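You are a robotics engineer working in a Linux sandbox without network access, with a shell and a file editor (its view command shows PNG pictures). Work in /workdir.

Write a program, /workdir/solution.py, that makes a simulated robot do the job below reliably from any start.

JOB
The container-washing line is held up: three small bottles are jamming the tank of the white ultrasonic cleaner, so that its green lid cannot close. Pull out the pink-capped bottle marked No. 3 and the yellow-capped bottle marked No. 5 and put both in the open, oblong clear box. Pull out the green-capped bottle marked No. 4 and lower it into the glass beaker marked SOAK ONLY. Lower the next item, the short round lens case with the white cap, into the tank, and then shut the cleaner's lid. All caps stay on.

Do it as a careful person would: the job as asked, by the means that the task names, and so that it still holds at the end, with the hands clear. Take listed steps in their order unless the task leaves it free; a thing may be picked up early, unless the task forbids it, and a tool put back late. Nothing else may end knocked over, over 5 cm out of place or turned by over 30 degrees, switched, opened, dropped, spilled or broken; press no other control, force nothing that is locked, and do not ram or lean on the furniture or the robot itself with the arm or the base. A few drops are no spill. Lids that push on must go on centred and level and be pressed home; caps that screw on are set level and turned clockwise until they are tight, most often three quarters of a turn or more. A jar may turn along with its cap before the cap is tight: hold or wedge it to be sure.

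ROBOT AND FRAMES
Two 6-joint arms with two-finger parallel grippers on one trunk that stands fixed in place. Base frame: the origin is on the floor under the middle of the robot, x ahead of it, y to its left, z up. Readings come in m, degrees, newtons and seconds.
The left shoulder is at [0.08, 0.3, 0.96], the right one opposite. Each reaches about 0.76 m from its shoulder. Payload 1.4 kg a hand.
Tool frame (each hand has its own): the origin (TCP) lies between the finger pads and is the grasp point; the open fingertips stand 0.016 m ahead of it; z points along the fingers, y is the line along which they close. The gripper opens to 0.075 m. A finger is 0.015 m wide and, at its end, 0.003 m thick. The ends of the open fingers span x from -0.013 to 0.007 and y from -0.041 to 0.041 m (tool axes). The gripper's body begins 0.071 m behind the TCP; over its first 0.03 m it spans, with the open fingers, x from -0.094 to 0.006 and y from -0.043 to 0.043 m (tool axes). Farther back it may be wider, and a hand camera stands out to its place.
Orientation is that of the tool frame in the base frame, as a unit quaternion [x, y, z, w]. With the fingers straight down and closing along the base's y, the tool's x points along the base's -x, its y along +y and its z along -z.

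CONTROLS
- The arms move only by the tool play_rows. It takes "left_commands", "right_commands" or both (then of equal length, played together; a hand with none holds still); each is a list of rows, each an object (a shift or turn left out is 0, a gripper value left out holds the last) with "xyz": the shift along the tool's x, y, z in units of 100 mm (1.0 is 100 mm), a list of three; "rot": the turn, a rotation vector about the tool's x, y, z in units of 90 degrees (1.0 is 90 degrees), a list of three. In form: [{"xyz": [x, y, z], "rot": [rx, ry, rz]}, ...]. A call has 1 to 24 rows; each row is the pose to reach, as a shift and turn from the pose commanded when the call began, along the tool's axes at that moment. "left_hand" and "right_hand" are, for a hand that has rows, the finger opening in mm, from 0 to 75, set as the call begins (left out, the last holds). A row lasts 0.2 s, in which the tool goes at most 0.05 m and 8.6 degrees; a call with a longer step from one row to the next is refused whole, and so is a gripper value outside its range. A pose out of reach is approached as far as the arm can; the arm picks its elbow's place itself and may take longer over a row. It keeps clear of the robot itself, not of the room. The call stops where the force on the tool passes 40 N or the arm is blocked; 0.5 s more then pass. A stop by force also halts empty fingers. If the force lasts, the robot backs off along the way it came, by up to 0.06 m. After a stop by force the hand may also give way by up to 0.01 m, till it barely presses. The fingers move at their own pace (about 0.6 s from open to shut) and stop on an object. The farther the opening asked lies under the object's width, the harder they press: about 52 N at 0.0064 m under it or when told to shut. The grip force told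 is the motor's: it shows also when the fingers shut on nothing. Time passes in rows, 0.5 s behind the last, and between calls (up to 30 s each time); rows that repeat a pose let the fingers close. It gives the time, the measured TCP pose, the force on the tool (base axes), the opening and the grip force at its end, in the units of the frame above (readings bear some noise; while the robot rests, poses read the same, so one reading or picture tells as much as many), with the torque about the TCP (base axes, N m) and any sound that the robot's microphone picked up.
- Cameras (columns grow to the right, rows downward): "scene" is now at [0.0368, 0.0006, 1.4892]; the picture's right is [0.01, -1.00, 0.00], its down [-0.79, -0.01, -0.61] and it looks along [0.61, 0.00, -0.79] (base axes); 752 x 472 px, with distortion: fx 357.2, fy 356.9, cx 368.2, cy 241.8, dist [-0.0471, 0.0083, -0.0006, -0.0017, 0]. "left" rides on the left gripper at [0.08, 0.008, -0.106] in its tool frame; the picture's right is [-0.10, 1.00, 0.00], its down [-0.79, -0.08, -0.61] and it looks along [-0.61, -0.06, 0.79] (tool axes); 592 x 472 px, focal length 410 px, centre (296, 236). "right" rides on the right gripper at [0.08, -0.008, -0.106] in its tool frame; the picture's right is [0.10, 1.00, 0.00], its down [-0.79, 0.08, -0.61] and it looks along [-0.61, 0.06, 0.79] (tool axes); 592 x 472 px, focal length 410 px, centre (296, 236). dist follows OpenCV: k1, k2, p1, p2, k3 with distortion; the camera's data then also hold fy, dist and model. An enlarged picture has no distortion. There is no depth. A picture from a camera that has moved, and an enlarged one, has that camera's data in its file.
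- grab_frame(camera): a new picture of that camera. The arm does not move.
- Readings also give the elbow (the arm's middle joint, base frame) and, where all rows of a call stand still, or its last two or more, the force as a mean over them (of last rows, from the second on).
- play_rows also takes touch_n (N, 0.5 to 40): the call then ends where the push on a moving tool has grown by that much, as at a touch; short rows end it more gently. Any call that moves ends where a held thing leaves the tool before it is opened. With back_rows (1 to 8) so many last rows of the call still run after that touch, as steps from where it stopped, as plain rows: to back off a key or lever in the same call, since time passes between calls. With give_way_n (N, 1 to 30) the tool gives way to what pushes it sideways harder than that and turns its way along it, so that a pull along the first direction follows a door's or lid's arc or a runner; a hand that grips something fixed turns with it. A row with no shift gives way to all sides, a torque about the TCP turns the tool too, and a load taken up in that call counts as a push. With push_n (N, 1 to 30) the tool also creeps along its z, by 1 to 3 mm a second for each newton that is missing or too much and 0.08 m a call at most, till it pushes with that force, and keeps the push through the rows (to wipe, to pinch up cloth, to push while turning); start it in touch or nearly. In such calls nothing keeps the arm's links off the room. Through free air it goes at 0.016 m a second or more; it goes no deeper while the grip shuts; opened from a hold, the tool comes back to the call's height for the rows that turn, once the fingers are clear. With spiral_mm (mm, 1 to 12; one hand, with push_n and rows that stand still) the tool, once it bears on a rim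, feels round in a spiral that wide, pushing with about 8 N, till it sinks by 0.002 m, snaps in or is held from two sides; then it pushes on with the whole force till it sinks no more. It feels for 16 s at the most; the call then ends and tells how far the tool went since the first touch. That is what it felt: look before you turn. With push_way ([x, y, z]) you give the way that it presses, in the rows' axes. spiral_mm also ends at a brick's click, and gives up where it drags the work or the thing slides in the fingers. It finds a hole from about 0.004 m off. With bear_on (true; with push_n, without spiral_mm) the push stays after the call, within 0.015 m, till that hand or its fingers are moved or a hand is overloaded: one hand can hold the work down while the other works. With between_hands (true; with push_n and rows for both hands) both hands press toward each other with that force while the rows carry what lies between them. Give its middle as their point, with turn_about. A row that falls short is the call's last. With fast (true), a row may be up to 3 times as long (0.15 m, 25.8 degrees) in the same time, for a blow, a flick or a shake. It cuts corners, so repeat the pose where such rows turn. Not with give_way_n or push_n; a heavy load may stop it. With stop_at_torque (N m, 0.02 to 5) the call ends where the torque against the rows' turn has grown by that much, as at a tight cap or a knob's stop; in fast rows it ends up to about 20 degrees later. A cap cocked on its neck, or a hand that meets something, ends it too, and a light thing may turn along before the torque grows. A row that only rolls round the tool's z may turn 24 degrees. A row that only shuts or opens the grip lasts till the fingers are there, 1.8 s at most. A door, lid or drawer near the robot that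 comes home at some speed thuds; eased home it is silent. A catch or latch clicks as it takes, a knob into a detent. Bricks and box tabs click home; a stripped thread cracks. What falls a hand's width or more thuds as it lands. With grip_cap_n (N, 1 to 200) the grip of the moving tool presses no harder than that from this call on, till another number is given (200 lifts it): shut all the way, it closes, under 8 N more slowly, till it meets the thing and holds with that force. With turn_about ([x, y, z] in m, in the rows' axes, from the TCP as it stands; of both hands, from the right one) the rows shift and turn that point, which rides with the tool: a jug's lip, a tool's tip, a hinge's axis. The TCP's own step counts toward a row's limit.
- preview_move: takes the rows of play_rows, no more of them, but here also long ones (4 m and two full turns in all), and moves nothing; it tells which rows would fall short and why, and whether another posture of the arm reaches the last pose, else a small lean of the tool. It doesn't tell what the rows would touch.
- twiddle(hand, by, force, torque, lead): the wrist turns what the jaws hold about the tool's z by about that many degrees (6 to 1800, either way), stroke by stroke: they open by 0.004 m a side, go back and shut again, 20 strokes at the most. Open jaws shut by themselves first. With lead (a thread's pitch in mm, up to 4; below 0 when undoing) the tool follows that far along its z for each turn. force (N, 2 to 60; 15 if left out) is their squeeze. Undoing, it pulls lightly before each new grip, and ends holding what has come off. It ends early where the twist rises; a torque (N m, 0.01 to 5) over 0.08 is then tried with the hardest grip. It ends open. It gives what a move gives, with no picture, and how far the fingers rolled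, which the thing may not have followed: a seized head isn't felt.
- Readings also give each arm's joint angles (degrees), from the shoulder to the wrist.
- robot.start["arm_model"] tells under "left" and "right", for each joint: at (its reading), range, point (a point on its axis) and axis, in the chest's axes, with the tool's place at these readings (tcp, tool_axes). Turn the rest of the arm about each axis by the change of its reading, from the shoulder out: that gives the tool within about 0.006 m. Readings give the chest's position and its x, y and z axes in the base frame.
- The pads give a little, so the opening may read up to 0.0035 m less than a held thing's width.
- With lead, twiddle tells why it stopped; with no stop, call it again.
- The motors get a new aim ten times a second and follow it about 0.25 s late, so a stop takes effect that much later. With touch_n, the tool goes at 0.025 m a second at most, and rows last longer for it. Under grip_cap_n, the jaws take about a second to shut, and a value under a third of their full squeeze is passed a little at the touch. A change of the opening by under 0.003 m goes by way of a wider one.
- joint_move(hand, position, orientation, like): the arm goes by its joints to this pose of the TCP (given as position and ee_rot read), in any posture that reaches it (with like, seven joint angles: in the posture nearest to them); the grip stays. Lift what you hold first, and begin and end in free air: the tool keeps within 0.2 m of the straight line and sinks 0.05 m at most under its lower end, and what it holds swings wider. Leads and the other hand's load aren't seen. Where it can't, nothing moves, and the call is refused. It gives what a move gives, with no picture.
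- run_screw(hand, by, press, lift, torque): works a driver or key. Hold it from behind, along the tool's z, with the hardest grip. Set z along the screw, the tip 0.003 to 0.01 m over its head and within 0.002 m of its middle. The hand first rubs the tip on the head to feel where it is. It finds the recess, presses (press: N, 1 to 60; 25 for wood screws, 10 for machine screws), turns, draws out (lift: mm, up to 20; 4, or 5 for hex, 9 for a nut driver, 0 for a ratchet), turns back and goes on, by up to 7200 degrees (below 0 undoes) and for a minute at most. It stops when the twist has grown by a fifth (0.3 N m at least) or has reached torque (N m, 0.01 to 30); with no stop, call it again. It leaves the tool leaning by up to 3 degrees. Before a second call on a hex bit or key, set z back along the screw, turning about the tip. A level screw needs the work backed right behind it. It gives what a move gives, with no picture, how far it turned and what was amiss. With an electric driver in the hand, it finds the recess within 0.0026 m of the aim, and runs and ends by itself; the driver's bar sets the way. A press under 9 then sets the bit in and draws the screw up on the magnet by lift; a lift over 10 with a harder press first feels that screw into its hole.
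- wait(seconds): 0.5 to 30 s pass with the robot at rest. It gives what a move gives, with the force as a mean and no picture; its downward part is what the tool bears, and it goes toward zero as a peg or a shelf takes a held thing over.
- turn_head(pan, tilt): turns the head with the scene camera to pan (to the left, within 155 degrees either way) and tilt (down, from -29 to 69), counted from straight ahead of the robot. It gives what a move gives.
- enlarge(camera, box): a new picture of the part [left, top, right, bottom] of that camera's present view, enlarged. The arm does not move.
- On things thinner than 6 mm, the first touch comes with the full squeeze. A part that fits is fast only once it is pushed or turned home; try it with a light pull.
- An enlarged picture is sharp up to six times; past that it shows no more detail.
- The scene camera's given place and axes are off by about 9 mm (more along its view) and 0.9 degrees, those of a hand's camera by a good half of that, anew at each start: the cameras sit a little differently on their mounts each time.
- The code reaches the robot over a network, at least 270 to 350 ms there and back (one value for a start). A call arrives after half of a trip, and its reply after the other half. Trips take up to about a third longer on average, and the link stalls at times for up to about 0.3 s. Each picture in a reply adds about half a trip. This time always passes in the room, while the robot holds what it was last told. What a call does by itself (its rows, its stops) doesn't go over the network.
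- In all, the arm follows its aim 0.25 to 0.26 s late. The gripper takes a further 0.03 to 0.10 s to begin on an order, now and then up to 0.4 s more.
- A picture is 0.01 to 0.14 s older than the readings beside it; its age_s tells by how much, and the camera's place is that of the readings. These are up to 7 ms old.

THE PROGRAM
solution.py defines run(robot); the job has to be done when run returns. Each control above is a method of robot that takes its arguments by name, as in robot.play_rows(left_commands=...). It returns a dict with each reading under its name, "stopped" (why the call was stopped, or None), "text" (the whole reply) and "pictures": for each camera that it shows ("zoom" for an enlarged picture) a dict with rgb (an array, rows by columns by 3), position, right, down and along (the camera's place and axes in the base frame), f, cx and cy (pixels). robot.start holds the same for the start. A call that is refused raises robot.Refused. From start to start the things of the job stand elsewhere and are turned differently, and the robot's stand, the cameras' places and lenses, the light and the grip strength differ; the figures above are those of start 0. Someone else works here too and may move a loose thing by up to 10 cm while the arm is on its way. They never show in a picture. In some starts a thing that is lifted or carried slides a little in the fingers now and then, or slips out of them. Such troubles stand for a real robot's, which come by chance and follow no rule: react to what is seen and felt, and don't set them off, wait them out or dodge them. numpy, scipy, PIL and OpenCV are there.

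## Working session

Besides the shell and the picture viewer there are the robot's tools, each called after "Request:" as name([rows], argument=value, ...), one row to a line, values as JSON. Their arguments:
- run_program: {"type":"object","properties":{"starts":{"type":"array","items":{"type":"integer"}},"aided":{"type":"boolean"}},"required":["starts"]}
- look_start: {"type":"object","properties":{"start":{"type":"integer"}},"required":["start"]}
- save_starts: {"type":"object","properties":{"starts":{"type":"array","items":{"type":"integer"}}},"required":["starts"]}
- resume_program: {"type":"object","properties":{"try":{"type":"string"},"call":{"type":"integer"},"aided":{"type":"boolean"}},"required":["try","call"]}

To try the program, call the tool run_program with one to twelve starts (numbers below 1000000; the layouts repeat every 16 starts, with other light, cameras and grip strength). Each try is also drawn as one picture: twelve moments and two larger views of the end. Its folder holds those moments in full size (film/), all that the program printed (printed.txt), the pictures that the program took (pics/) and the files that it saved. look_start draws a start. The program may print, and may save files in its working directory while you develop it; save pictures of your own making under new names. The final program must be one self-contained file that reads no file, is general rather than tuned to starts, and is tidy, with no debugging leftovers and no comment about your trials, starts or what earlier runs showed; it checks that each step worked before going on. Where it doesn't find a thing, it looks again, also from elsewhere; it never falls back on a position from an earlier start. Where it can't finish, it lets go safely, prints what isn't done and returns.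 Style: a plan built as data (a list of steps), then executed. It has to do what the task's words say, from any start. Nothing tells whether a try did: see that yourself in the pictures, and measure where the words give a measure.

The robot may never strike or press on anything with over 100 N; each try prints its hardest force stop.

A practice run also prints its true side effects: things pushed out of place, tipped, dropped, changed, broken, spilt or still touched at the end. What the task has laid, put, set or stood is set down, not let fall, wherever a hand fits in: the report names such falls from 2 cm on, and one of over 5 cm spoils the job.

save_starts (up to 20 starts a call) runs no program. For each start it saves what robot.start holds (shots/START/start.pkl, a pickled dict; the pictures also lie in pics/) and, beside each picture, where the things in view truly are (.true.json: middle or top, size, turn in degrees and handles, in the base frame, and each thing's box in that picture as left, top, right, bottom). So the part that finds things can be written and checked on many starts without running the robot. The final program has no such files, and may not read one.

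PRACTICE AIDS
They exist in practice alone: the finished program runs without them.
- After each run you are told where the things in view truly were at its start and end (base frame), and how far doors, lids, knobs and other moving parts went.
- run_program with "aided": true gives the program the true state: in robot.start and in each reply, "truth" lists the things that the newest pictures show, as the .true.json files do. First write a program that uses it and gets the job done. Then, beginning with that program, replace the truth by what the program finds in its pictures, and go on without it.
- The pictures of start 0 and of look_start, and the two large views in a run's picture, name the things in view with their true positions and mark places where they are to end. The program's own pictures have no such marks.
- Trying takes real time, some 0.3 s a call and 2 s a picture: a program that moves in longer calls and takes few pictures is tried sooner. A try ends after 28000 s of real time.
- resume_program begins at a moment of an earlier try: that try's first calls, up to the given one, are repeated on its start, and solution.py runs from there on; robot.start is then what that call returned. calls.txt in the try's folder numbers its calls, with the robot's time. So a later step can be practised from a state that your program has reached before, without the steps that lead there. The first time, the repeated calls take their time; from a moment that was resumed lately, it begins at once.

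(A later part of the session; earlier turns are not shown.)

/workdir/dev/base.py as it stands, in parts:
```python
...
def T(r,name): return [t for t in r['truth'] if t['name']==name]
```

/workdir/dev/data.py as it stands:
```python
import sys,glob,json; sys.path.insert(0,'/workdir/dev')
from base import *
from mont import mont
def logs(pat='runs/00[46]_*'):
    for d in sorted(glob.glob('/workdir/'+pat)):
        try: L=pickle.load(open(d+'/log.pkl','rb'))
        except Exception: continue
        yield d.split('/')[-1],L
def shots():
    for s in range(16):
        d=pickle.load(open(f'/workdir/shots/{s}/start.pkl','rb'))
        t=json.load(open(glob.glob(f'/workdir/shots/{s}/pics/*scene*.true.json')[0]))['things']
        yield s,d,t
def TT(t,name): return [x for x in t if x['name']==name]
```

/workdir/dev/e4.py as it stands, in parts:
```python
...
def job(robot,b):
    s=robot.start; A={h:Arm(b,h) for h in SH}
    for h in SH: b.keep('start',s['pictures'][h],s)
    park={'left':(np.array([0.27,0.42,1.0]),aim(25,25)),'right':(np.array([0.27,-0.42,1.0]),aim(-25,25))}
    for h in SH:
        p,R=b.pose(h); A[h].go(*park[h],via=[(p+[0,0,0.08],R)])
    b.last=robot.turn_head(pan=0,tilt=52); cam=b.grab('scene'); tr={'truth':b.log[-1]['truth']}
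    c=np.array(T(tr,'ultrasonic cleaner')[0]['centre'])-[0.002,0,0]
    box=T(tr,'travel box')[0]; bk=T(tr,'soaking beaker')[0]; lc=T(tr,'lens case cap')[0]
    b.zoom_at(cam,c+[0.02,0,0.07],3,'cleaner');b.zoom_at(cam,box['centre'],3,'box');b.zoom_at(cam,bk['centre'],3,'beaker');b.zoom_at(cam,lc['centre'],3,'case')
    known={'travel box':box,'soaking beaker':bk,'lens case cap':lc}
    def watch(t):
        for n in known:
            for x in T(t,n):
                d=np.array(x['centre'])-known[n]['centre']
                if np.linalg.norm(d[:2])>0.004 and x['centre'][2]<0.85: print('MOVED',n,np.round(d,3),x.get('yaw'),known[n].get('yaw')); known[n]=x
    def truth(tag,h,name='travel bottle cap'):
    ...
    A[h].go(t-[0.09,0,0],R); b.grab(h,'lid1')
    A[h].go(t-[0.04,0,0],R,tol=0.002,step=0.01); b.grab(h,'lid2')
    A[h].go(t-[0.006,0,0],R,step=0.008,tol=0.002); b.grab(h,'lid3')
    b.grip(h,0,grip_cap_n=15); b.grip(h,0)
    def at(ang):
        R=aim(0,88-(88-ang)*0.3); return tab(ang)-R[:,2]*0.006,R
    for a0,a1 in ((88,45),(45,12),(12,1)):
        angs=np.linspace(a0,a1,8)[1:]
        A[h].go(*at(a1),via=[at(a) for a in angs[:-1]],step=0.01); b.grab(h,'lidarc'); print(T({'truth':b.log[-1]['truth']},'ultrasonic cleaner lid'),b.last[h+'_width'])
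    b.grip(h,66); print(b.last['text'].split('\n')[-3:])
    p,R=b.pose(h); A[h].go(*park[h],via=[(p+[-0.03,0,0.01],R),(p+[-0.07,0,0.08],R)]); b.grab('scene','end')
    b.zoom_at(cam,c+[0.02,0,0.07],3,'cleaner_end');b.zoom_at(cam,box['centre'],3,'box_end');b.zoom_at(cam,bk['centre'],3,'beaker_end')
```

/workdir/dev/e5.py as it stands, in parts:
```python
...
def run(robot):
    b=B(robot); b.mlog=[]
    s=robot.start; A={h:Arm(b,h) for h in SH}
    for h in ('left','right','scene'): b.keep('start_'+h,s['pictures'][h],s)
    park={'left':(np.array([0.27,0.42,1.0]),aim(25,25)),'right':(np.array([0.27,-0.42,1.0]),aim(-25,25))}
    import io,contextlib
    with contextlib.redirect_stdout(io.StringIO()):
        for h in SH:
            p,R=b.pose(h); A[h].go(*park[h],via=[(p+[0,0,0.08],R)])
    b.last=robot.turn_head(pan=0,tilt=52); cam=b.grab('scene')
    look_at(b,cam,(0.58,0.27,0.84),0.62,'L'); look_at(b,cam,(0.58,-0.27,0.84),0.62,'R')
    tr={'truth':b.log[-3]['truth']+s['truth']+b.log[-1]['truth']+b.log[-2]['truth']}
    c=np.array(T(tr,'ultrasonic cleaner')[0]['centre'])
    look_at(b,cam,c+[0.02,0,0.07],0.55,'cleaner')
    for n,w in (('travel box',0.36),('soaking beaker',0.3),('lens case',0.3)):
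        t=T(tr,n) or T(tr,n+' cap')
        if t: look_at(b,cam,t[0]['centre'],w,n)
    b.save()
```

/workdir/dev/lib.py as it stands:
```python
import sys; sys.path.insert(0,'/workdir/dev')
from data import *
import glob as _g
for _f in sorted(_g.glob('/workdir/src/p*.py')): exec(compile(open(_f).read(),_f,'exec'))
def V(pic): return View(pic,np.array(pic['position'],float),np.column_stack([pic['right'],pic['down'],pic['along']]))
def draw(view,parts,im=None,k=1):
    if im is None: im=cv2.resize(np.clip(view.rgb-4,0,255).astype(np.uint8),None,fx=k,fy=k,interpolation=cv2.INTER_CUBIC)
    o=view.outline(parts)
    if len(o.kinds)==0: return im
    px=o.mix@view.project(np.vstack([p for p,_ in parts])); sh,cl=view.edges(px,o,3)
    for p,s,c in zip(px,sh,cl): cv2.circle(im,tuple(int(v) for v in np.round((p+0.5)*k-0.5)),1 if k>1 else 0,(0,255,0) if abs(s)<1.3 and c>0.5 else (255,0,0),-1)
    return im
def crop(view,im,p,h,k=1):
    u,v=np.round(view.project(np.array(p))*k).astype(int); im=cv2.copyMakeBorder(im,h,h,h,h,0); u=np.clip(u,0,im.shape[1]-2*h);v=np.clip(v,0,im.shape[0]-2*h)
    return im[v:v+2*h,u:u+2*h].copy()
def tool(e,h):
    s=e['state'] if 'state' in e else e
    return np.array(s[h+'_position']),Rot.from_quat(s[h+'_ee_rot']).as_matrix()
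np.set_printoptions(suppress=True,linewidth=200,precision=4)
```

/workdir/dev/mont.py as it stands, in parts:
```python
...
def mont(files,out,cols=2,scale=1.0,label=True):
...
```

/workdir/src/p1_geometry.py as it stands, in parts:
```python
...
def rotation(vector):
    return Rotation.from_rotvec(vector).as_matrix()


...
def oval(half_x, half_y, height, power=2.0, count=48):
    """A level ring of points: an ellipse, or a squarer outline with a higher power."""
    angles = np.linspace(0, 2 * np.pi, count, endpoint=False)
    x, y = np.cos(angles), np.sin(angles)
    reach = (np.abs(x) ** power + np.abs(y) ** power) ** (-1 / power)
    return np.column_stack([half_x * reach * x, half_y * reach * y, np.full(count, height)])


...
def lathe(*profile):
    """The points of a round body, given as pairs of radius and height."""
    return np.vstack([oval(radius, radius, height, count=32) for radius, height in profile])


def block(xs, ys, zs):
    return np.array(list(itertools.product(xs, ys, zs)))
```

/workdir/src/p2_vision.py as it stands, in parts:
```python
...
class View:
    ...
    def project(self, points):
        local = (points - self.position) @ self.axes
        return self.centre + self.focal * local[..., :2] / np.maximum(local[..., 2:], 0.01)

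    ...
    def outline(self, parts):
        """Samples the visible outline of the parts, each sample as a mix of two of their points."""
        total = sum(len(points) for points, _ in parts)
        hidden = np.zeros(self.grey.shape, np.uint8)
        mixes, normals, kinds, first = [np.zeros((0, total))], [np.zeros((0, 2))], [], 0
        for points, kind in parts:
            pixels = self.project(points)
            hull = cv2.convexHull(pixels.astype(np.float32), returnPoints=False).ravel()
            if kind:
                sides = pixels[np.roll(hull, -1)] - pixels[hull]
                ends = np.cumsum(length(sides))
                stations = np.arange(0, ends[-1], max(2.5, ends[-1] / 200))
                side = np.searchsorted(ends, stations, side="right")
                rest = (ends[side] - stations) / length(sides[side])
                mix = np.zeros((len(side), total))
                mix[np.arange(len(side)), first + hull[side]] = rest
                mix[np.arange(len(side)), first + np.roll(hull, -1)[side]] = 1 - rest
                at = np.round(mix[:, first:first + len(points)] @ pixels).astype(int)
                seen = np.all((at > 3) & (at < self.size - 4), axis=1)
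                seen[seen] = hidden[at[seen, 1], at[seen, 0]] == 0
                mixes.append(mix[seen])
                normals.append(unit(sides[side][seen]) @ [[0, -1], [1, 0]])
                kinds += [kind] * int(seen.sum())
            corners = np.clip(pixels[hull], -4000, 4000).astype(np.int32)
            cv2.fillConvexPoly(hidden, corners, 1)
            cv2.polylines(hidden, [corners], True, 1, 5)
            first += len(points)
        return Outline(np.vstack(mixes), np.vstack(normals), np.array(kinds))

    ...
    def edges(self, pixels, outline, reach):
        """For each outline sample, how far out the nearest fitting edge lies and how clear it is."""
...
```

View /tmp/m.png

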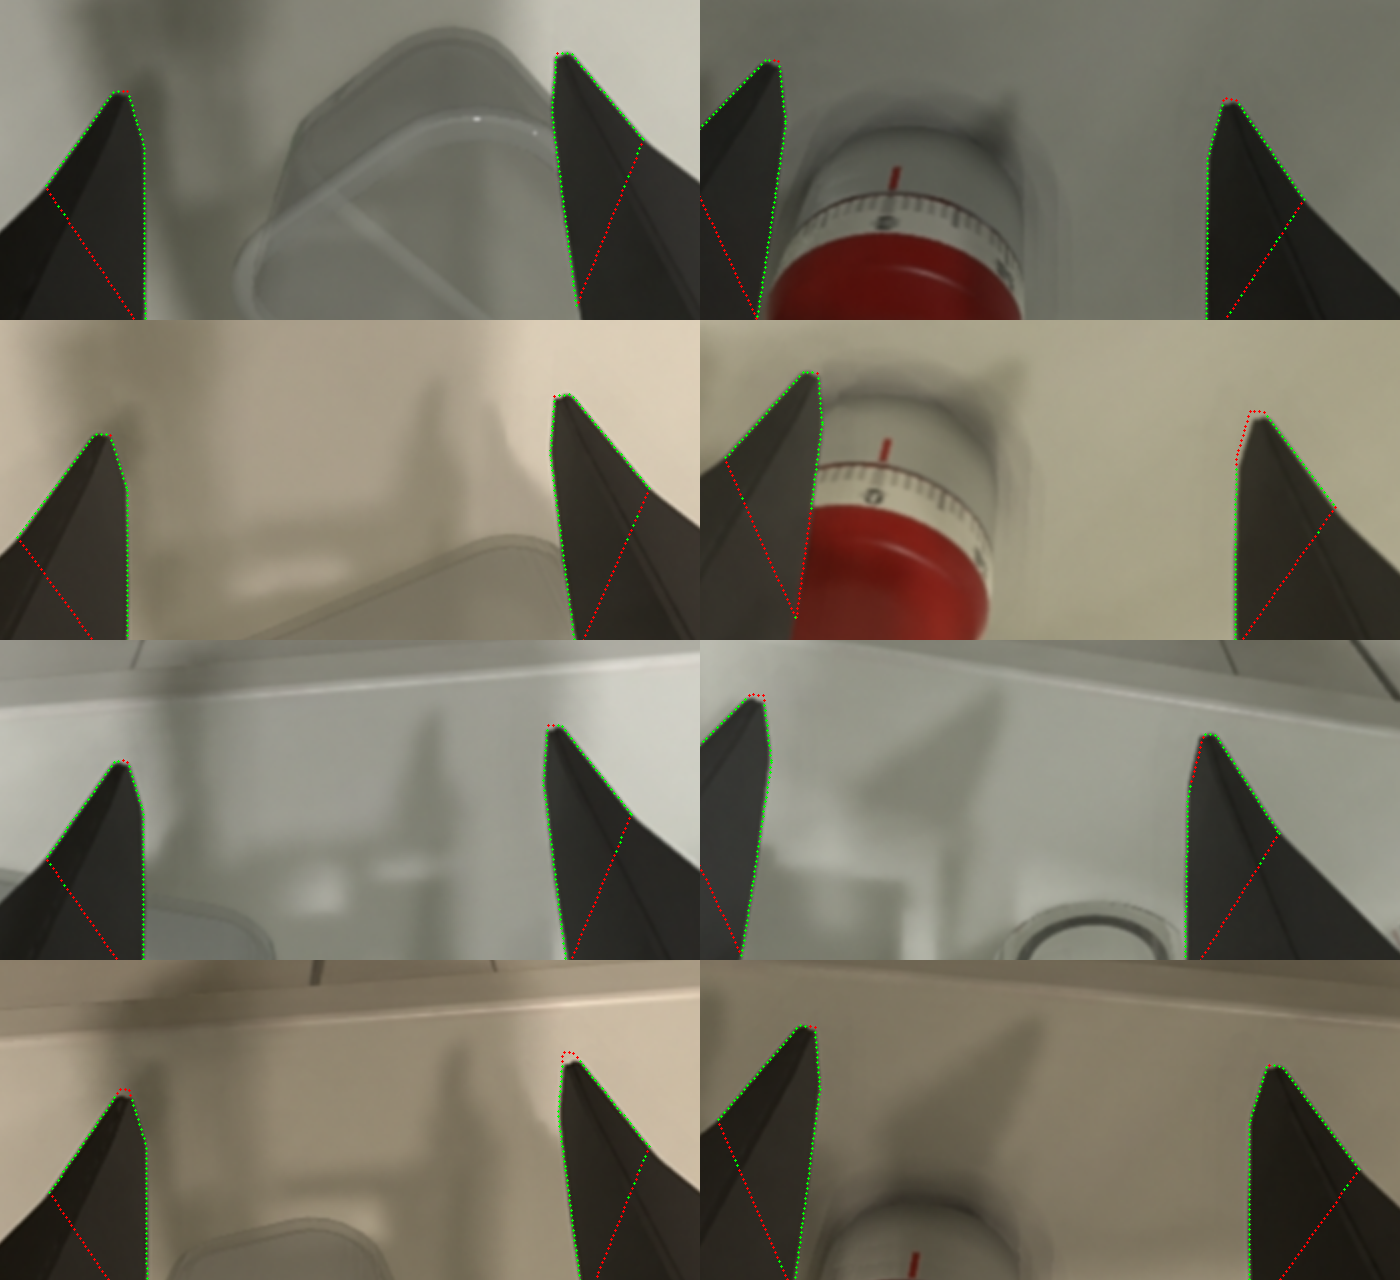

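```bash
cd /workdir; cat > dev/bundle.py <<'E'
import sys; sys.path.insert(0,'dev')
from lib import *
def fingers(w,kind=None,whole=True):
    a=[[0.007,0,0.016],[0.007,0.0022,0.016],[-0.0053,0,0.016],[-0.0053,0.0022,0.016],[0.007,0.007,-0.011],[0.007,0,-0.011],[-0.0264,0,-0.011]]
    b=[[0.007,0.007,-0.011],[0.007,0,-0.011],[-0.0264,0,-0.011],[0.007,0.024,-0.052],[0.007,0,-0.07],[0.007,0.024,-0.07],[-0.06,0,-0.055]]
    return [((np.array(p)+[0,w/2,0])*[1,sg,1],kind) for p in ([a,b] if whole else [a]) for sg in (-1,1)]
def mount(e,h):
    p,R=tool(e,h); v=V(e['pic']); v.position=R.T@(v.position-p); v.axes=R.T@v.axes; w=e['state'][h+'_width']
    sh=lambda x:[(q@rotation(v.axes[:,2]*x[3]).T+x[:3],k) for q,k in fingers(w,'dark',False)]
    f=v.fit(sh,np.zeros(4),[0.01]*3+[0.01],(30,20,12,6,3,2)); Q=rotation(-v.axes[:,2]*f.values[3])
    return Q@(v.position-f.values[:3]),Q@v.axes
P=dict(oa=0.0475,ob=0.082,on=4.,oz=0.118,ox=0.,la=0.064,lb=0.107,ln=4.,lx=-0.068,l0=-0.003,l1=0.004,l1s=0.002,tx=-0.147,ty=0.022,t0=-0.001,t1=0.003,
 px=-0.068,py=0.065,p0=0.03,p1=0.078,cr=0.013,c0=0.124,c1=0.1465)
SP=dict(on=0.5,ln=0.5,cr=0.0005,c0=0.0005,c1=0.00005)
names=list(P)
def model(q,c,ang,caps):
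    q=dict(zip(names,q)); parts=[]
    for col,dy in caps: parts.append((lathe((q['cr'],q['c0']),(q['cr'],q['c1']-0.001),(q['cr']-0.001,q['c1']))+[0,dy,0],col))
    parts.append((oval(q['oa'],q['ob'],q['oz'],q['on'])+[q['ox'],0,0],'dark'))
    H=lambda p:p@rotation([0,np.radians(ang),0]).T+[0.068,0,0.122]
    parts.append((H(np.vstack([oval(q['la'],q['lb'],q['l0'],q['ln']),oval(q['la']-q['l1s'],q['lb']-q['l1s'],q['l1'],q['ln'])])+[q['lx'],0,0]),'teal'))
    parts.append((H(block([q['tx'],-0.125],[-q['ty'],q['ty']],[q['t0'],q['t1']])),'teal'))
    parts.append((block([q['px'],q['px']+0.001],[-q['py'],q['py']],[q['p0'],q['p1']]),'teal'))
    return [(p+c,k) for p,k in parts]
def moved(parts,x,about): return [((p-about)@rotation(x[3:6]).T+about+x[:3],k) for p,k in parts]
views=[]; q=np.array([P[n] for n in names]); qs=np.array([SP.get(n,0.004) for n in names])
ALL=[('pink',0.048),('yellow',0),('green',-0.048)]
for n,L in logs('runs/00[67]_*'):
    t=sum([e['truth'] for e in L],[]); c=np.r_[np.array(TT(t,'ultrasonic cleaner')[0]['centre'][:2])-[0.002,0],0.8]
    M={h:mount(L[i],h) for i,h in enumerate(('left','right'))}; k=-1; gone=0
    for i,e in enumerate(L):
        tag=e['tag']; lid=TT(e['truth'],'ultrasonic cleaner lid'); ang=lid[0]['now'] if lid else 88
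        cc=TT(e['truth'],'ultrasonic cleaner')
        if tag=='pre1': k+=1
        if tag=='cleaner': v=V(e['pic']); occ=[]; caps=ALL; h='scene'
        elif (tag in('pre1','pre2') and k<4) or tag in ('lid0','lid1','lid2','over2'):
            v=V(e['pic']); h=min(('left','right'),key=lambda h:np.linalg.norm(tool(e,h)[0]-v.position)); p,R=tool(e,h)
            if tag=='over2' and k!=3: continue
            v.position=p+R@M[h][0]; v.axes=R@M[h][1]; occ=[(a@R.T+p,None) for a,_ in fingers(e['state'][h+'_width'])]; caps=ALL[k:]
            if tag=='over2' or k==3 and tag[:3]=='pre':
                lc=TT(e['truth'],'lens case cap')
                if lc: occ.append((lathe((0.022,-0.035),(0.022,0.008))+lc[0]['centre'],None))
        else: continue
        about=c+[0,0,0.135] if h=='scene' else p
        sh=lambda x,q=q,occ=occ,c=c,ang=ang,caps=caps,about=about:occ+moved(model(q,c,ang,caps),x,about)
        sp=np.array([0.02]*3+[0.016 if h=='scene' else 0.05]*3)
        f=max((v.fit(sh,np.r_[g,0,0,0],sp,(40,30,20,12,6,3,2)) for g in [(0,0,0),(0,0.008,0),(0,-0.008,0),(0,0,0.008)]),key=lambda f:f.quality)
        views.append(dict(n=n,i=i,tag=tag,h=h,v=v,sh=sh,x=f.values,sp=sp,q=f.quality,R=None if h=='scene' else R))
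for it in range(6):
    Hq=np.diag(1/np.ones(len(q))); gq=(np.array([P[n] for n in names])-q)/qs
    for w in views:
        v,sh,x=w['v'],w['sh'],w['x']
        f=v.fit(lambda x:sh(x,q),x,w['sp'],(6,3,2)); x=w['x']=f.values; w['q']=f.quality
        if f.quality<0.45 or w['tag'] in('lid1','lid2') and f.quality<0.6: continue
        o=v.outline(sh(x,q)); px=lambda x,q:o.mix@v.project(np.vstack([p for p,_ in sh(x,q)])); p0=px(x,q)
        s,cl=v.edges(p0,o,5 if it<3 else 3)
        J=np.column_stack([((px(x+0.01*d,q)-p0)*o.normals).sum(1) for d in np.diag(w['sp'])]+[((px(x,q+0.01*d)-p0)*o.normals).sum(1) for d in np.diag(qs)])/0.01
        W=cl/(1+(s/(3 if it<3 else 1.2))**2)**2; H=J.T*W@J; g=J.T*W@s; H[:6,:6]+=np.eye(6)
        K=H[6:,:6]@np.linalg.inv(H[:6,:6]); Hq+=H[6:,6:]-K@H[:6,6:]; gq+=g[6:]-K@g[:6]
    q=q+np.linalg.solve(Hq,gq)*qs; print(it,np.mean([w['q'] for w in views]))
print({n:round(float(x),4) for n,x in zip(names,q)})
for w in views:
    if w['h']!='scene': print(w['n'],w['i'],w['tag'],w['h'],round(w['q'],2),'off',np.round(-w['x'][:3]*1000,1),'rot(tool)',np.round(np.degrees(-w['R'].T@w['x'][3:]),1))
mont([draw(w['v'],w['sh'](w['x'],q)) for w in views if w['n']=='006_start6'],'/tmp/m.png',4,0.65)
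E
time python3 dev/bundle.py
```

```text
Traceback (most recent call last):
  File "/workdir/dev/bundle.py", line 47, in <module>
    f=max((v.fit(sh,np.r_[g,0,0,0],sp,(40,30,20,12,6,3,2)) for g in [(0,0,0),(0,0.008,0),(0,-0.008,0),(0,0,0.008)]),key=lambda f:f.quality)
  File "/workdir/dev/bundle.py", line 47, in <genexpr>
    f=max((v.fit(sh,np.r_[g,0,0,0],sp,(40,30,20,12,6,3,2)) for g in [(0,0,0),(0,0.008,0),(0,-0.008,0),(0,0,0.008)]),key=lambda f:f.quality)
           ~~~~~^^^^^^^^^^^^^^^^^^^^^^^^^^^^^^^^^^^^^^^^^^
  File "/workdir/src/p2_vision.py", line 134, in fit
    outline = self.outline(shape(values))
  File "/workdir/src/p2_vision.py", line 76, in outline
    rest = (ends[side] - stations) / length(sides[side])
            ~~~~^^^^^^
IndexError: index 6 is out of bounds for axis 0 with size 6

real	0m1.397s
user	0m1.432s
sys	0m0.156s
```

View /tmp/m.png

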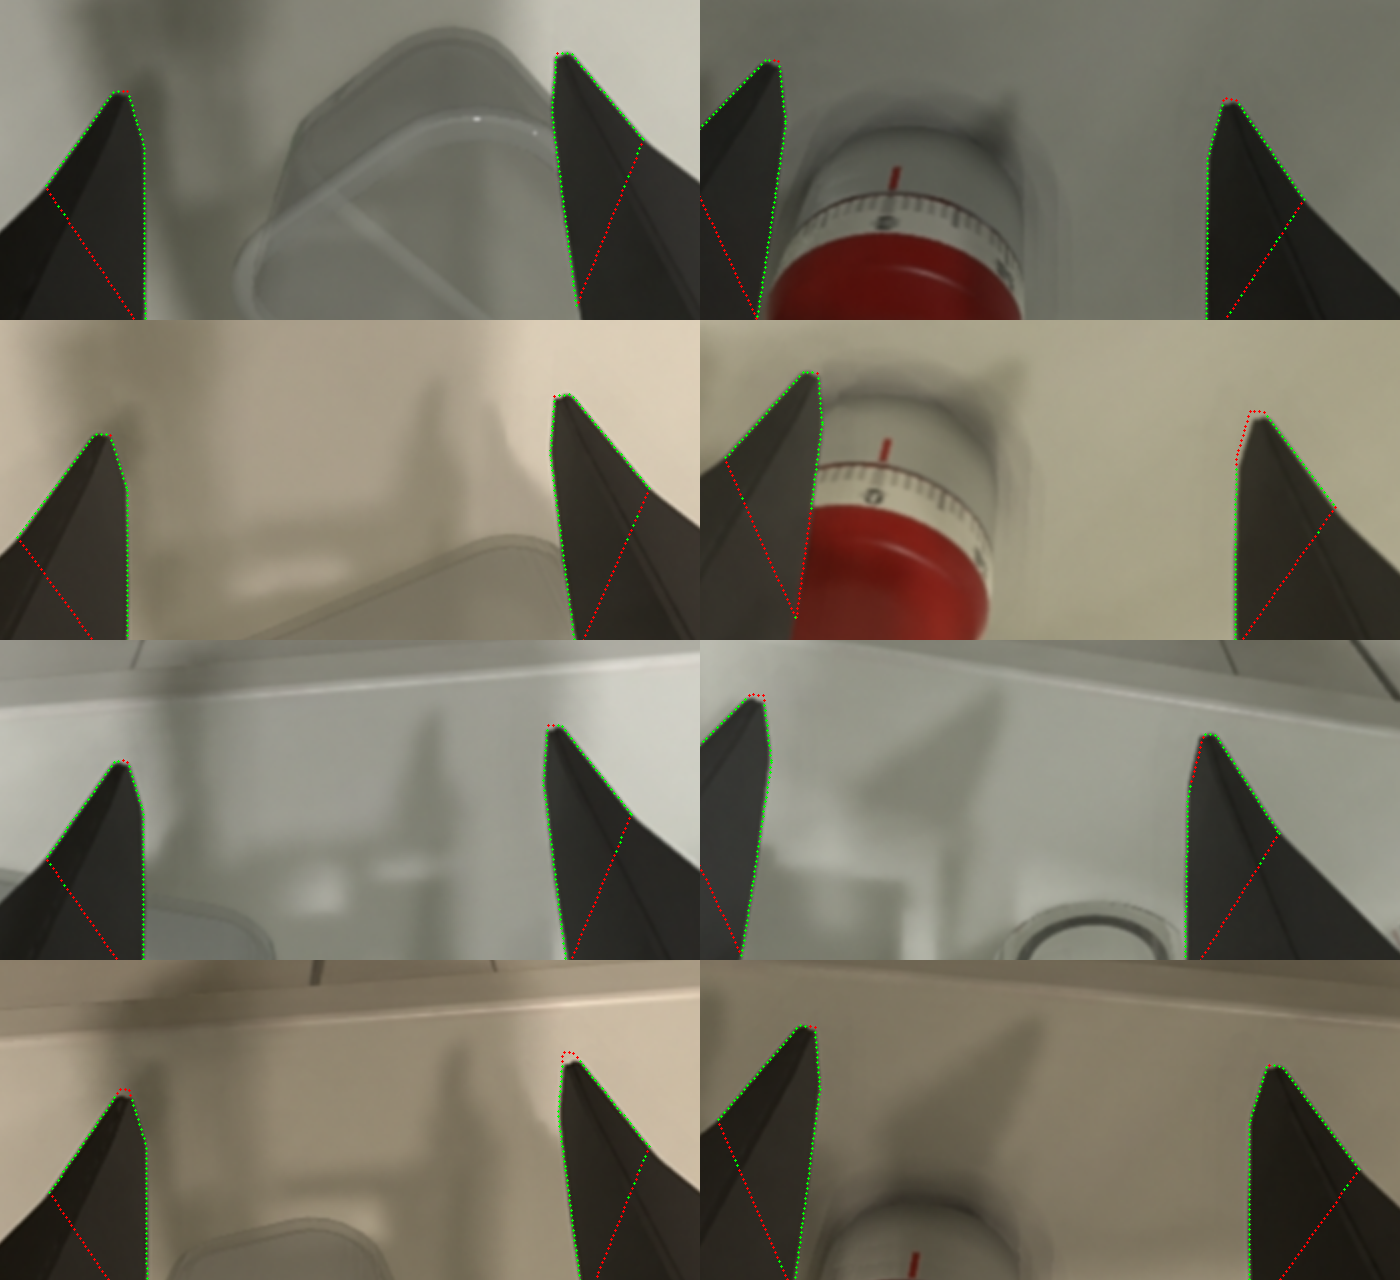

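```bash
cd /workdir; python3 - <<'E'
s=open('src/p2_vision.py').read()
s=s.replace("stations = np.arange(0, ends[-1], max(2.5, ends[-1] / 200))","stations = np.linspace(0, ends[-1], int(min(ends[-1] / 2.5, 200)), endpoint=False)")
open('src/p2_vision.py','w').write(s)
E
rm /tmp/m.png; time python3 dev/bundle.py
```

```text
0 0.6087170511197466
1 0.7196613397425474
2 0.7373451585873042
3 0.7456348135991191
4 0.7505454676799252
5 0.7519039314744916
{'oa': 0.0479, 'ob': 0.0815, 'on': 4.5657, 'oz': 0.1176, 'ox': 0.0001, 'la': 0.0632, 'lb': 0.1076, 'ln': 4.5809, 'lx': -0.0678, 'l0': -0.0021, 'l1': 0.0039, 'l1s': 0.0016, 'tx': -0.1464, 'ty': 0.0218, 't0': 0.0002, 't1': 0.0027, 'px': -0.0718, 'py': 0.0608, 'p0': 0.0323, 'p1': 0.0765, 'cr': 0.0127, 'c0': 0.1241, 'c1': 0.1465}
006_start4 7 pre1 left 0.89 off [-3.2 -1.8  4.4] rot(tool) [-1.6 -1.3 -0.3]
006_start4 8 pre2 left 0.78 off [-3.8 -2.9  4. ] rot(tool) [-1.4 -1.2 -0.2]
006_start4 15 pre1 left 0.91 off [-3.7 -1.6  4.4] rot(tool) [-1.6 -1.3 -0.2]
006_start4 16 pre2 left 0.86 off [-4.5 -3.1  4.1] rot(tool) [-1.3 -1.1 -0.1]
006_start4 23 pre1 right 0.39 off [ -1.1 -18.9  -5. ] rot(tool) [-4.6  5.6 -5.9]
006_start4 24 pre2 right 0.82 off [  2.1  -7.2 -11.7] rot(tool) [ 0.9  4.7 -3.1]
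006_start4 31 pre1 right 0.36 off [-51.4   3.1   0.7] rot(tool) [11.  -2.6  1.1]
006_start4 32 pre2 right 0.33 off [-14.7  -3.    3.4] rot(tool) [ 6.  -1.5 -2.3]
006_start4 35 over2 right 0.87 off [  3.4  -5.2 -16. ] rot(tool) [ 0.3  5.1 -3. ]
006_start4 39 lid0 right 0.78 off [  7.8  -5.8 -16.5] rot(tool) [ 1.7  2.9 -6.2]
006_start4 40 lid1 right 0.83 off [  9.6   1.3 -18.4] rot(tool) [ 0.7  3.2 -5.9]
006_start4 41 lid2 right 0.18 off [-0.3 -9.8 -7.4] rot(tool) [-3.2 -0.   6.5]
006_start5 7 pre1 left 0.79 off [-0.5  5.2 -5.2] rot(tool) [ 0.2  1.2 -4.3]
006_start5 8 pre2 left 0.75 off [-0.1  5.6 -5.5] rot(tool) [ 0.2  1.3 -4.2]
006_start5 15 pre1 left 0.74 off [ 0.4  5.8 -6.3] rot(tool) [ 0.3  1.3 -4.1]
006_start5 16 pre2 left 0.75 off [-0.3  4.2 -6.4] rot(tool) [ 0.4  1.5 -4. ]
006_start5 23 pre1 right 0.84 off [-1.  -3.5 -1.5] rot(tool) [-1.   0.2 -0.4]
006_start5 24 pre2 right 0.81 off [-0.6 -3.6 -2. ] rot(tool) [-1.   0.3 -0.5]
006_start5 31 pre1 right 0.42 off [-14.4   0.5   9.9] rot(tool) [-1.4  4.   0.7]
006_start5 32 pre2 right 0.54 off [-3.7  3.8 -8. ] rot(tool) [ 0.2 -1.   0.2]
006_start5 35 over2 right 0.65 off [-1.  -3.9 -3. ] rot(tool) [-0.5  0.3 -0.5]
006_start5 39 lid0 right 0.82 off [-0.2 -1.4 -3.4] rot(tool) [-0.8  0.5 -1.1]
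006_start5 40 lid1 right 0.83 off [-0.3  0.9 -3. ] rot(tool) [-1.1  0.4 -1.2]
006_start5 41 lid2 right 0.84 off [-0.4  0.6 -3.3] rot(tool) [-1.   0.2 -1.2]
006_start6 7 pre1 left 0.9 off [-1.6  0.6 -3.1] rot(tool) [-0.5 -0.1  2.6]
006_start6 8 pre2 left 0.76 off [-1.5  0.2 -2.9] rot(tool) [-0.3 -0.   2.7]
006_start6 15 pre1 left 0.73 off [-1.6  1.  -5.3] rot(tool) [-0.9 -0.7  2.7]
006_start6 16 pre2 left 0.59 off [-1.7 -0.1 -6.3] rot(tool) [-1.5 -0.7  3.2]
006_start6 23 pre1 right 0.9 off [-4.7  1.4  1.7] rot(tool) [ 0.6 -1.2  2. ]
006_start6 24 pre2 right 0.75 off [-4.5  2.   1.8] rot(tool) [ 0.6 -1.   2. ]
006_start6 31 pre1 right 0.58 off [-11.3   5.4  -3.5] rot(tool) [ 1.6 -1.8  2.8]
006_start6 32 pre2 right 0.59 off [-11.9   2.8  -7.3] rot(tool) [ 2.3 -2.2  2.9]
006_start6 35 over2 right 0.69 off [-8.4  1.2  0.8] rot(tool) [ 1.3 -1.   2.3]
006_start6 39 lid0 right 0.83 off [-5.2  1.5  1.4] rot(tool) [ 0.6 -1.4  2.2]
006_start6 40 lid1 right 0.8 off [-7.4  2.8  1.4] rot(tool) [ 0.3 -1.   2.2]
006_start6 41 lid2 right 0.81 off [-7.2  3.   1. ] rot(tool) [ 0.4 -1.   2.3]
006_start7 7 pre1 left 0.77 off [ 0.7  7.4 -8.6] rot(tool) [0.1 2.9 1.8]
006_start7 8 pre2 left 0.85 off [ -0.2   5.2 -10.4] rot(tool) [0.2 2.8 1.9]
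006_start7 15 pre1 left 0.89 off [  2.2   8.6 -10.4] rot(tool) [0.  2.8 1.7]
006_start7 16 pre2 left 0.8 off [  1.1   6.8 -10.4] rot(tool) [0.2 3.  1.8]
006_start7 23 pre1 right 0.76 off [-0.  -7.4 -7.4] rot(tool) [-1.   2.9 -1.4]
006_start7 24 pre2 right 0.77 off [-0.2 -6.2 -8.2] rot(tool) [-1.1  3.1 -1.7]
006_start7 31 pre1 right 0.41 off [ 60.1  40.3 -49.4] rot(tool) [  5.5 -10.6  -5.5]
006_start7 32 pre2 right 0.44 off [ 42.5  23.5 -11.1] rot(tool) [ 1.8 -0.2 -0.8]
006_start7 35 over2 right 0.95 off [ -0.1  -5.8 -10.4] rot(tool) [-1.2  3.  -1.8]
006_start7 39 lid0 right 0.74 off [  4.9  -5.4 -13. ] rot(tool) [-0.4  2.6 -3.8]
006_start7 40 lid1 right 0.81 off [  7.   -0.7 -13. ] rot(tool) [-1.2  2.3 -3.8]
006_start7 41 lid2 right 0.8 off [  6.5  -0.4 -13.7] rot(tool) [-1.1  1.7 -3.6]
real	0m17.216s
user	0m16.446s
sys	0m0.712s
```

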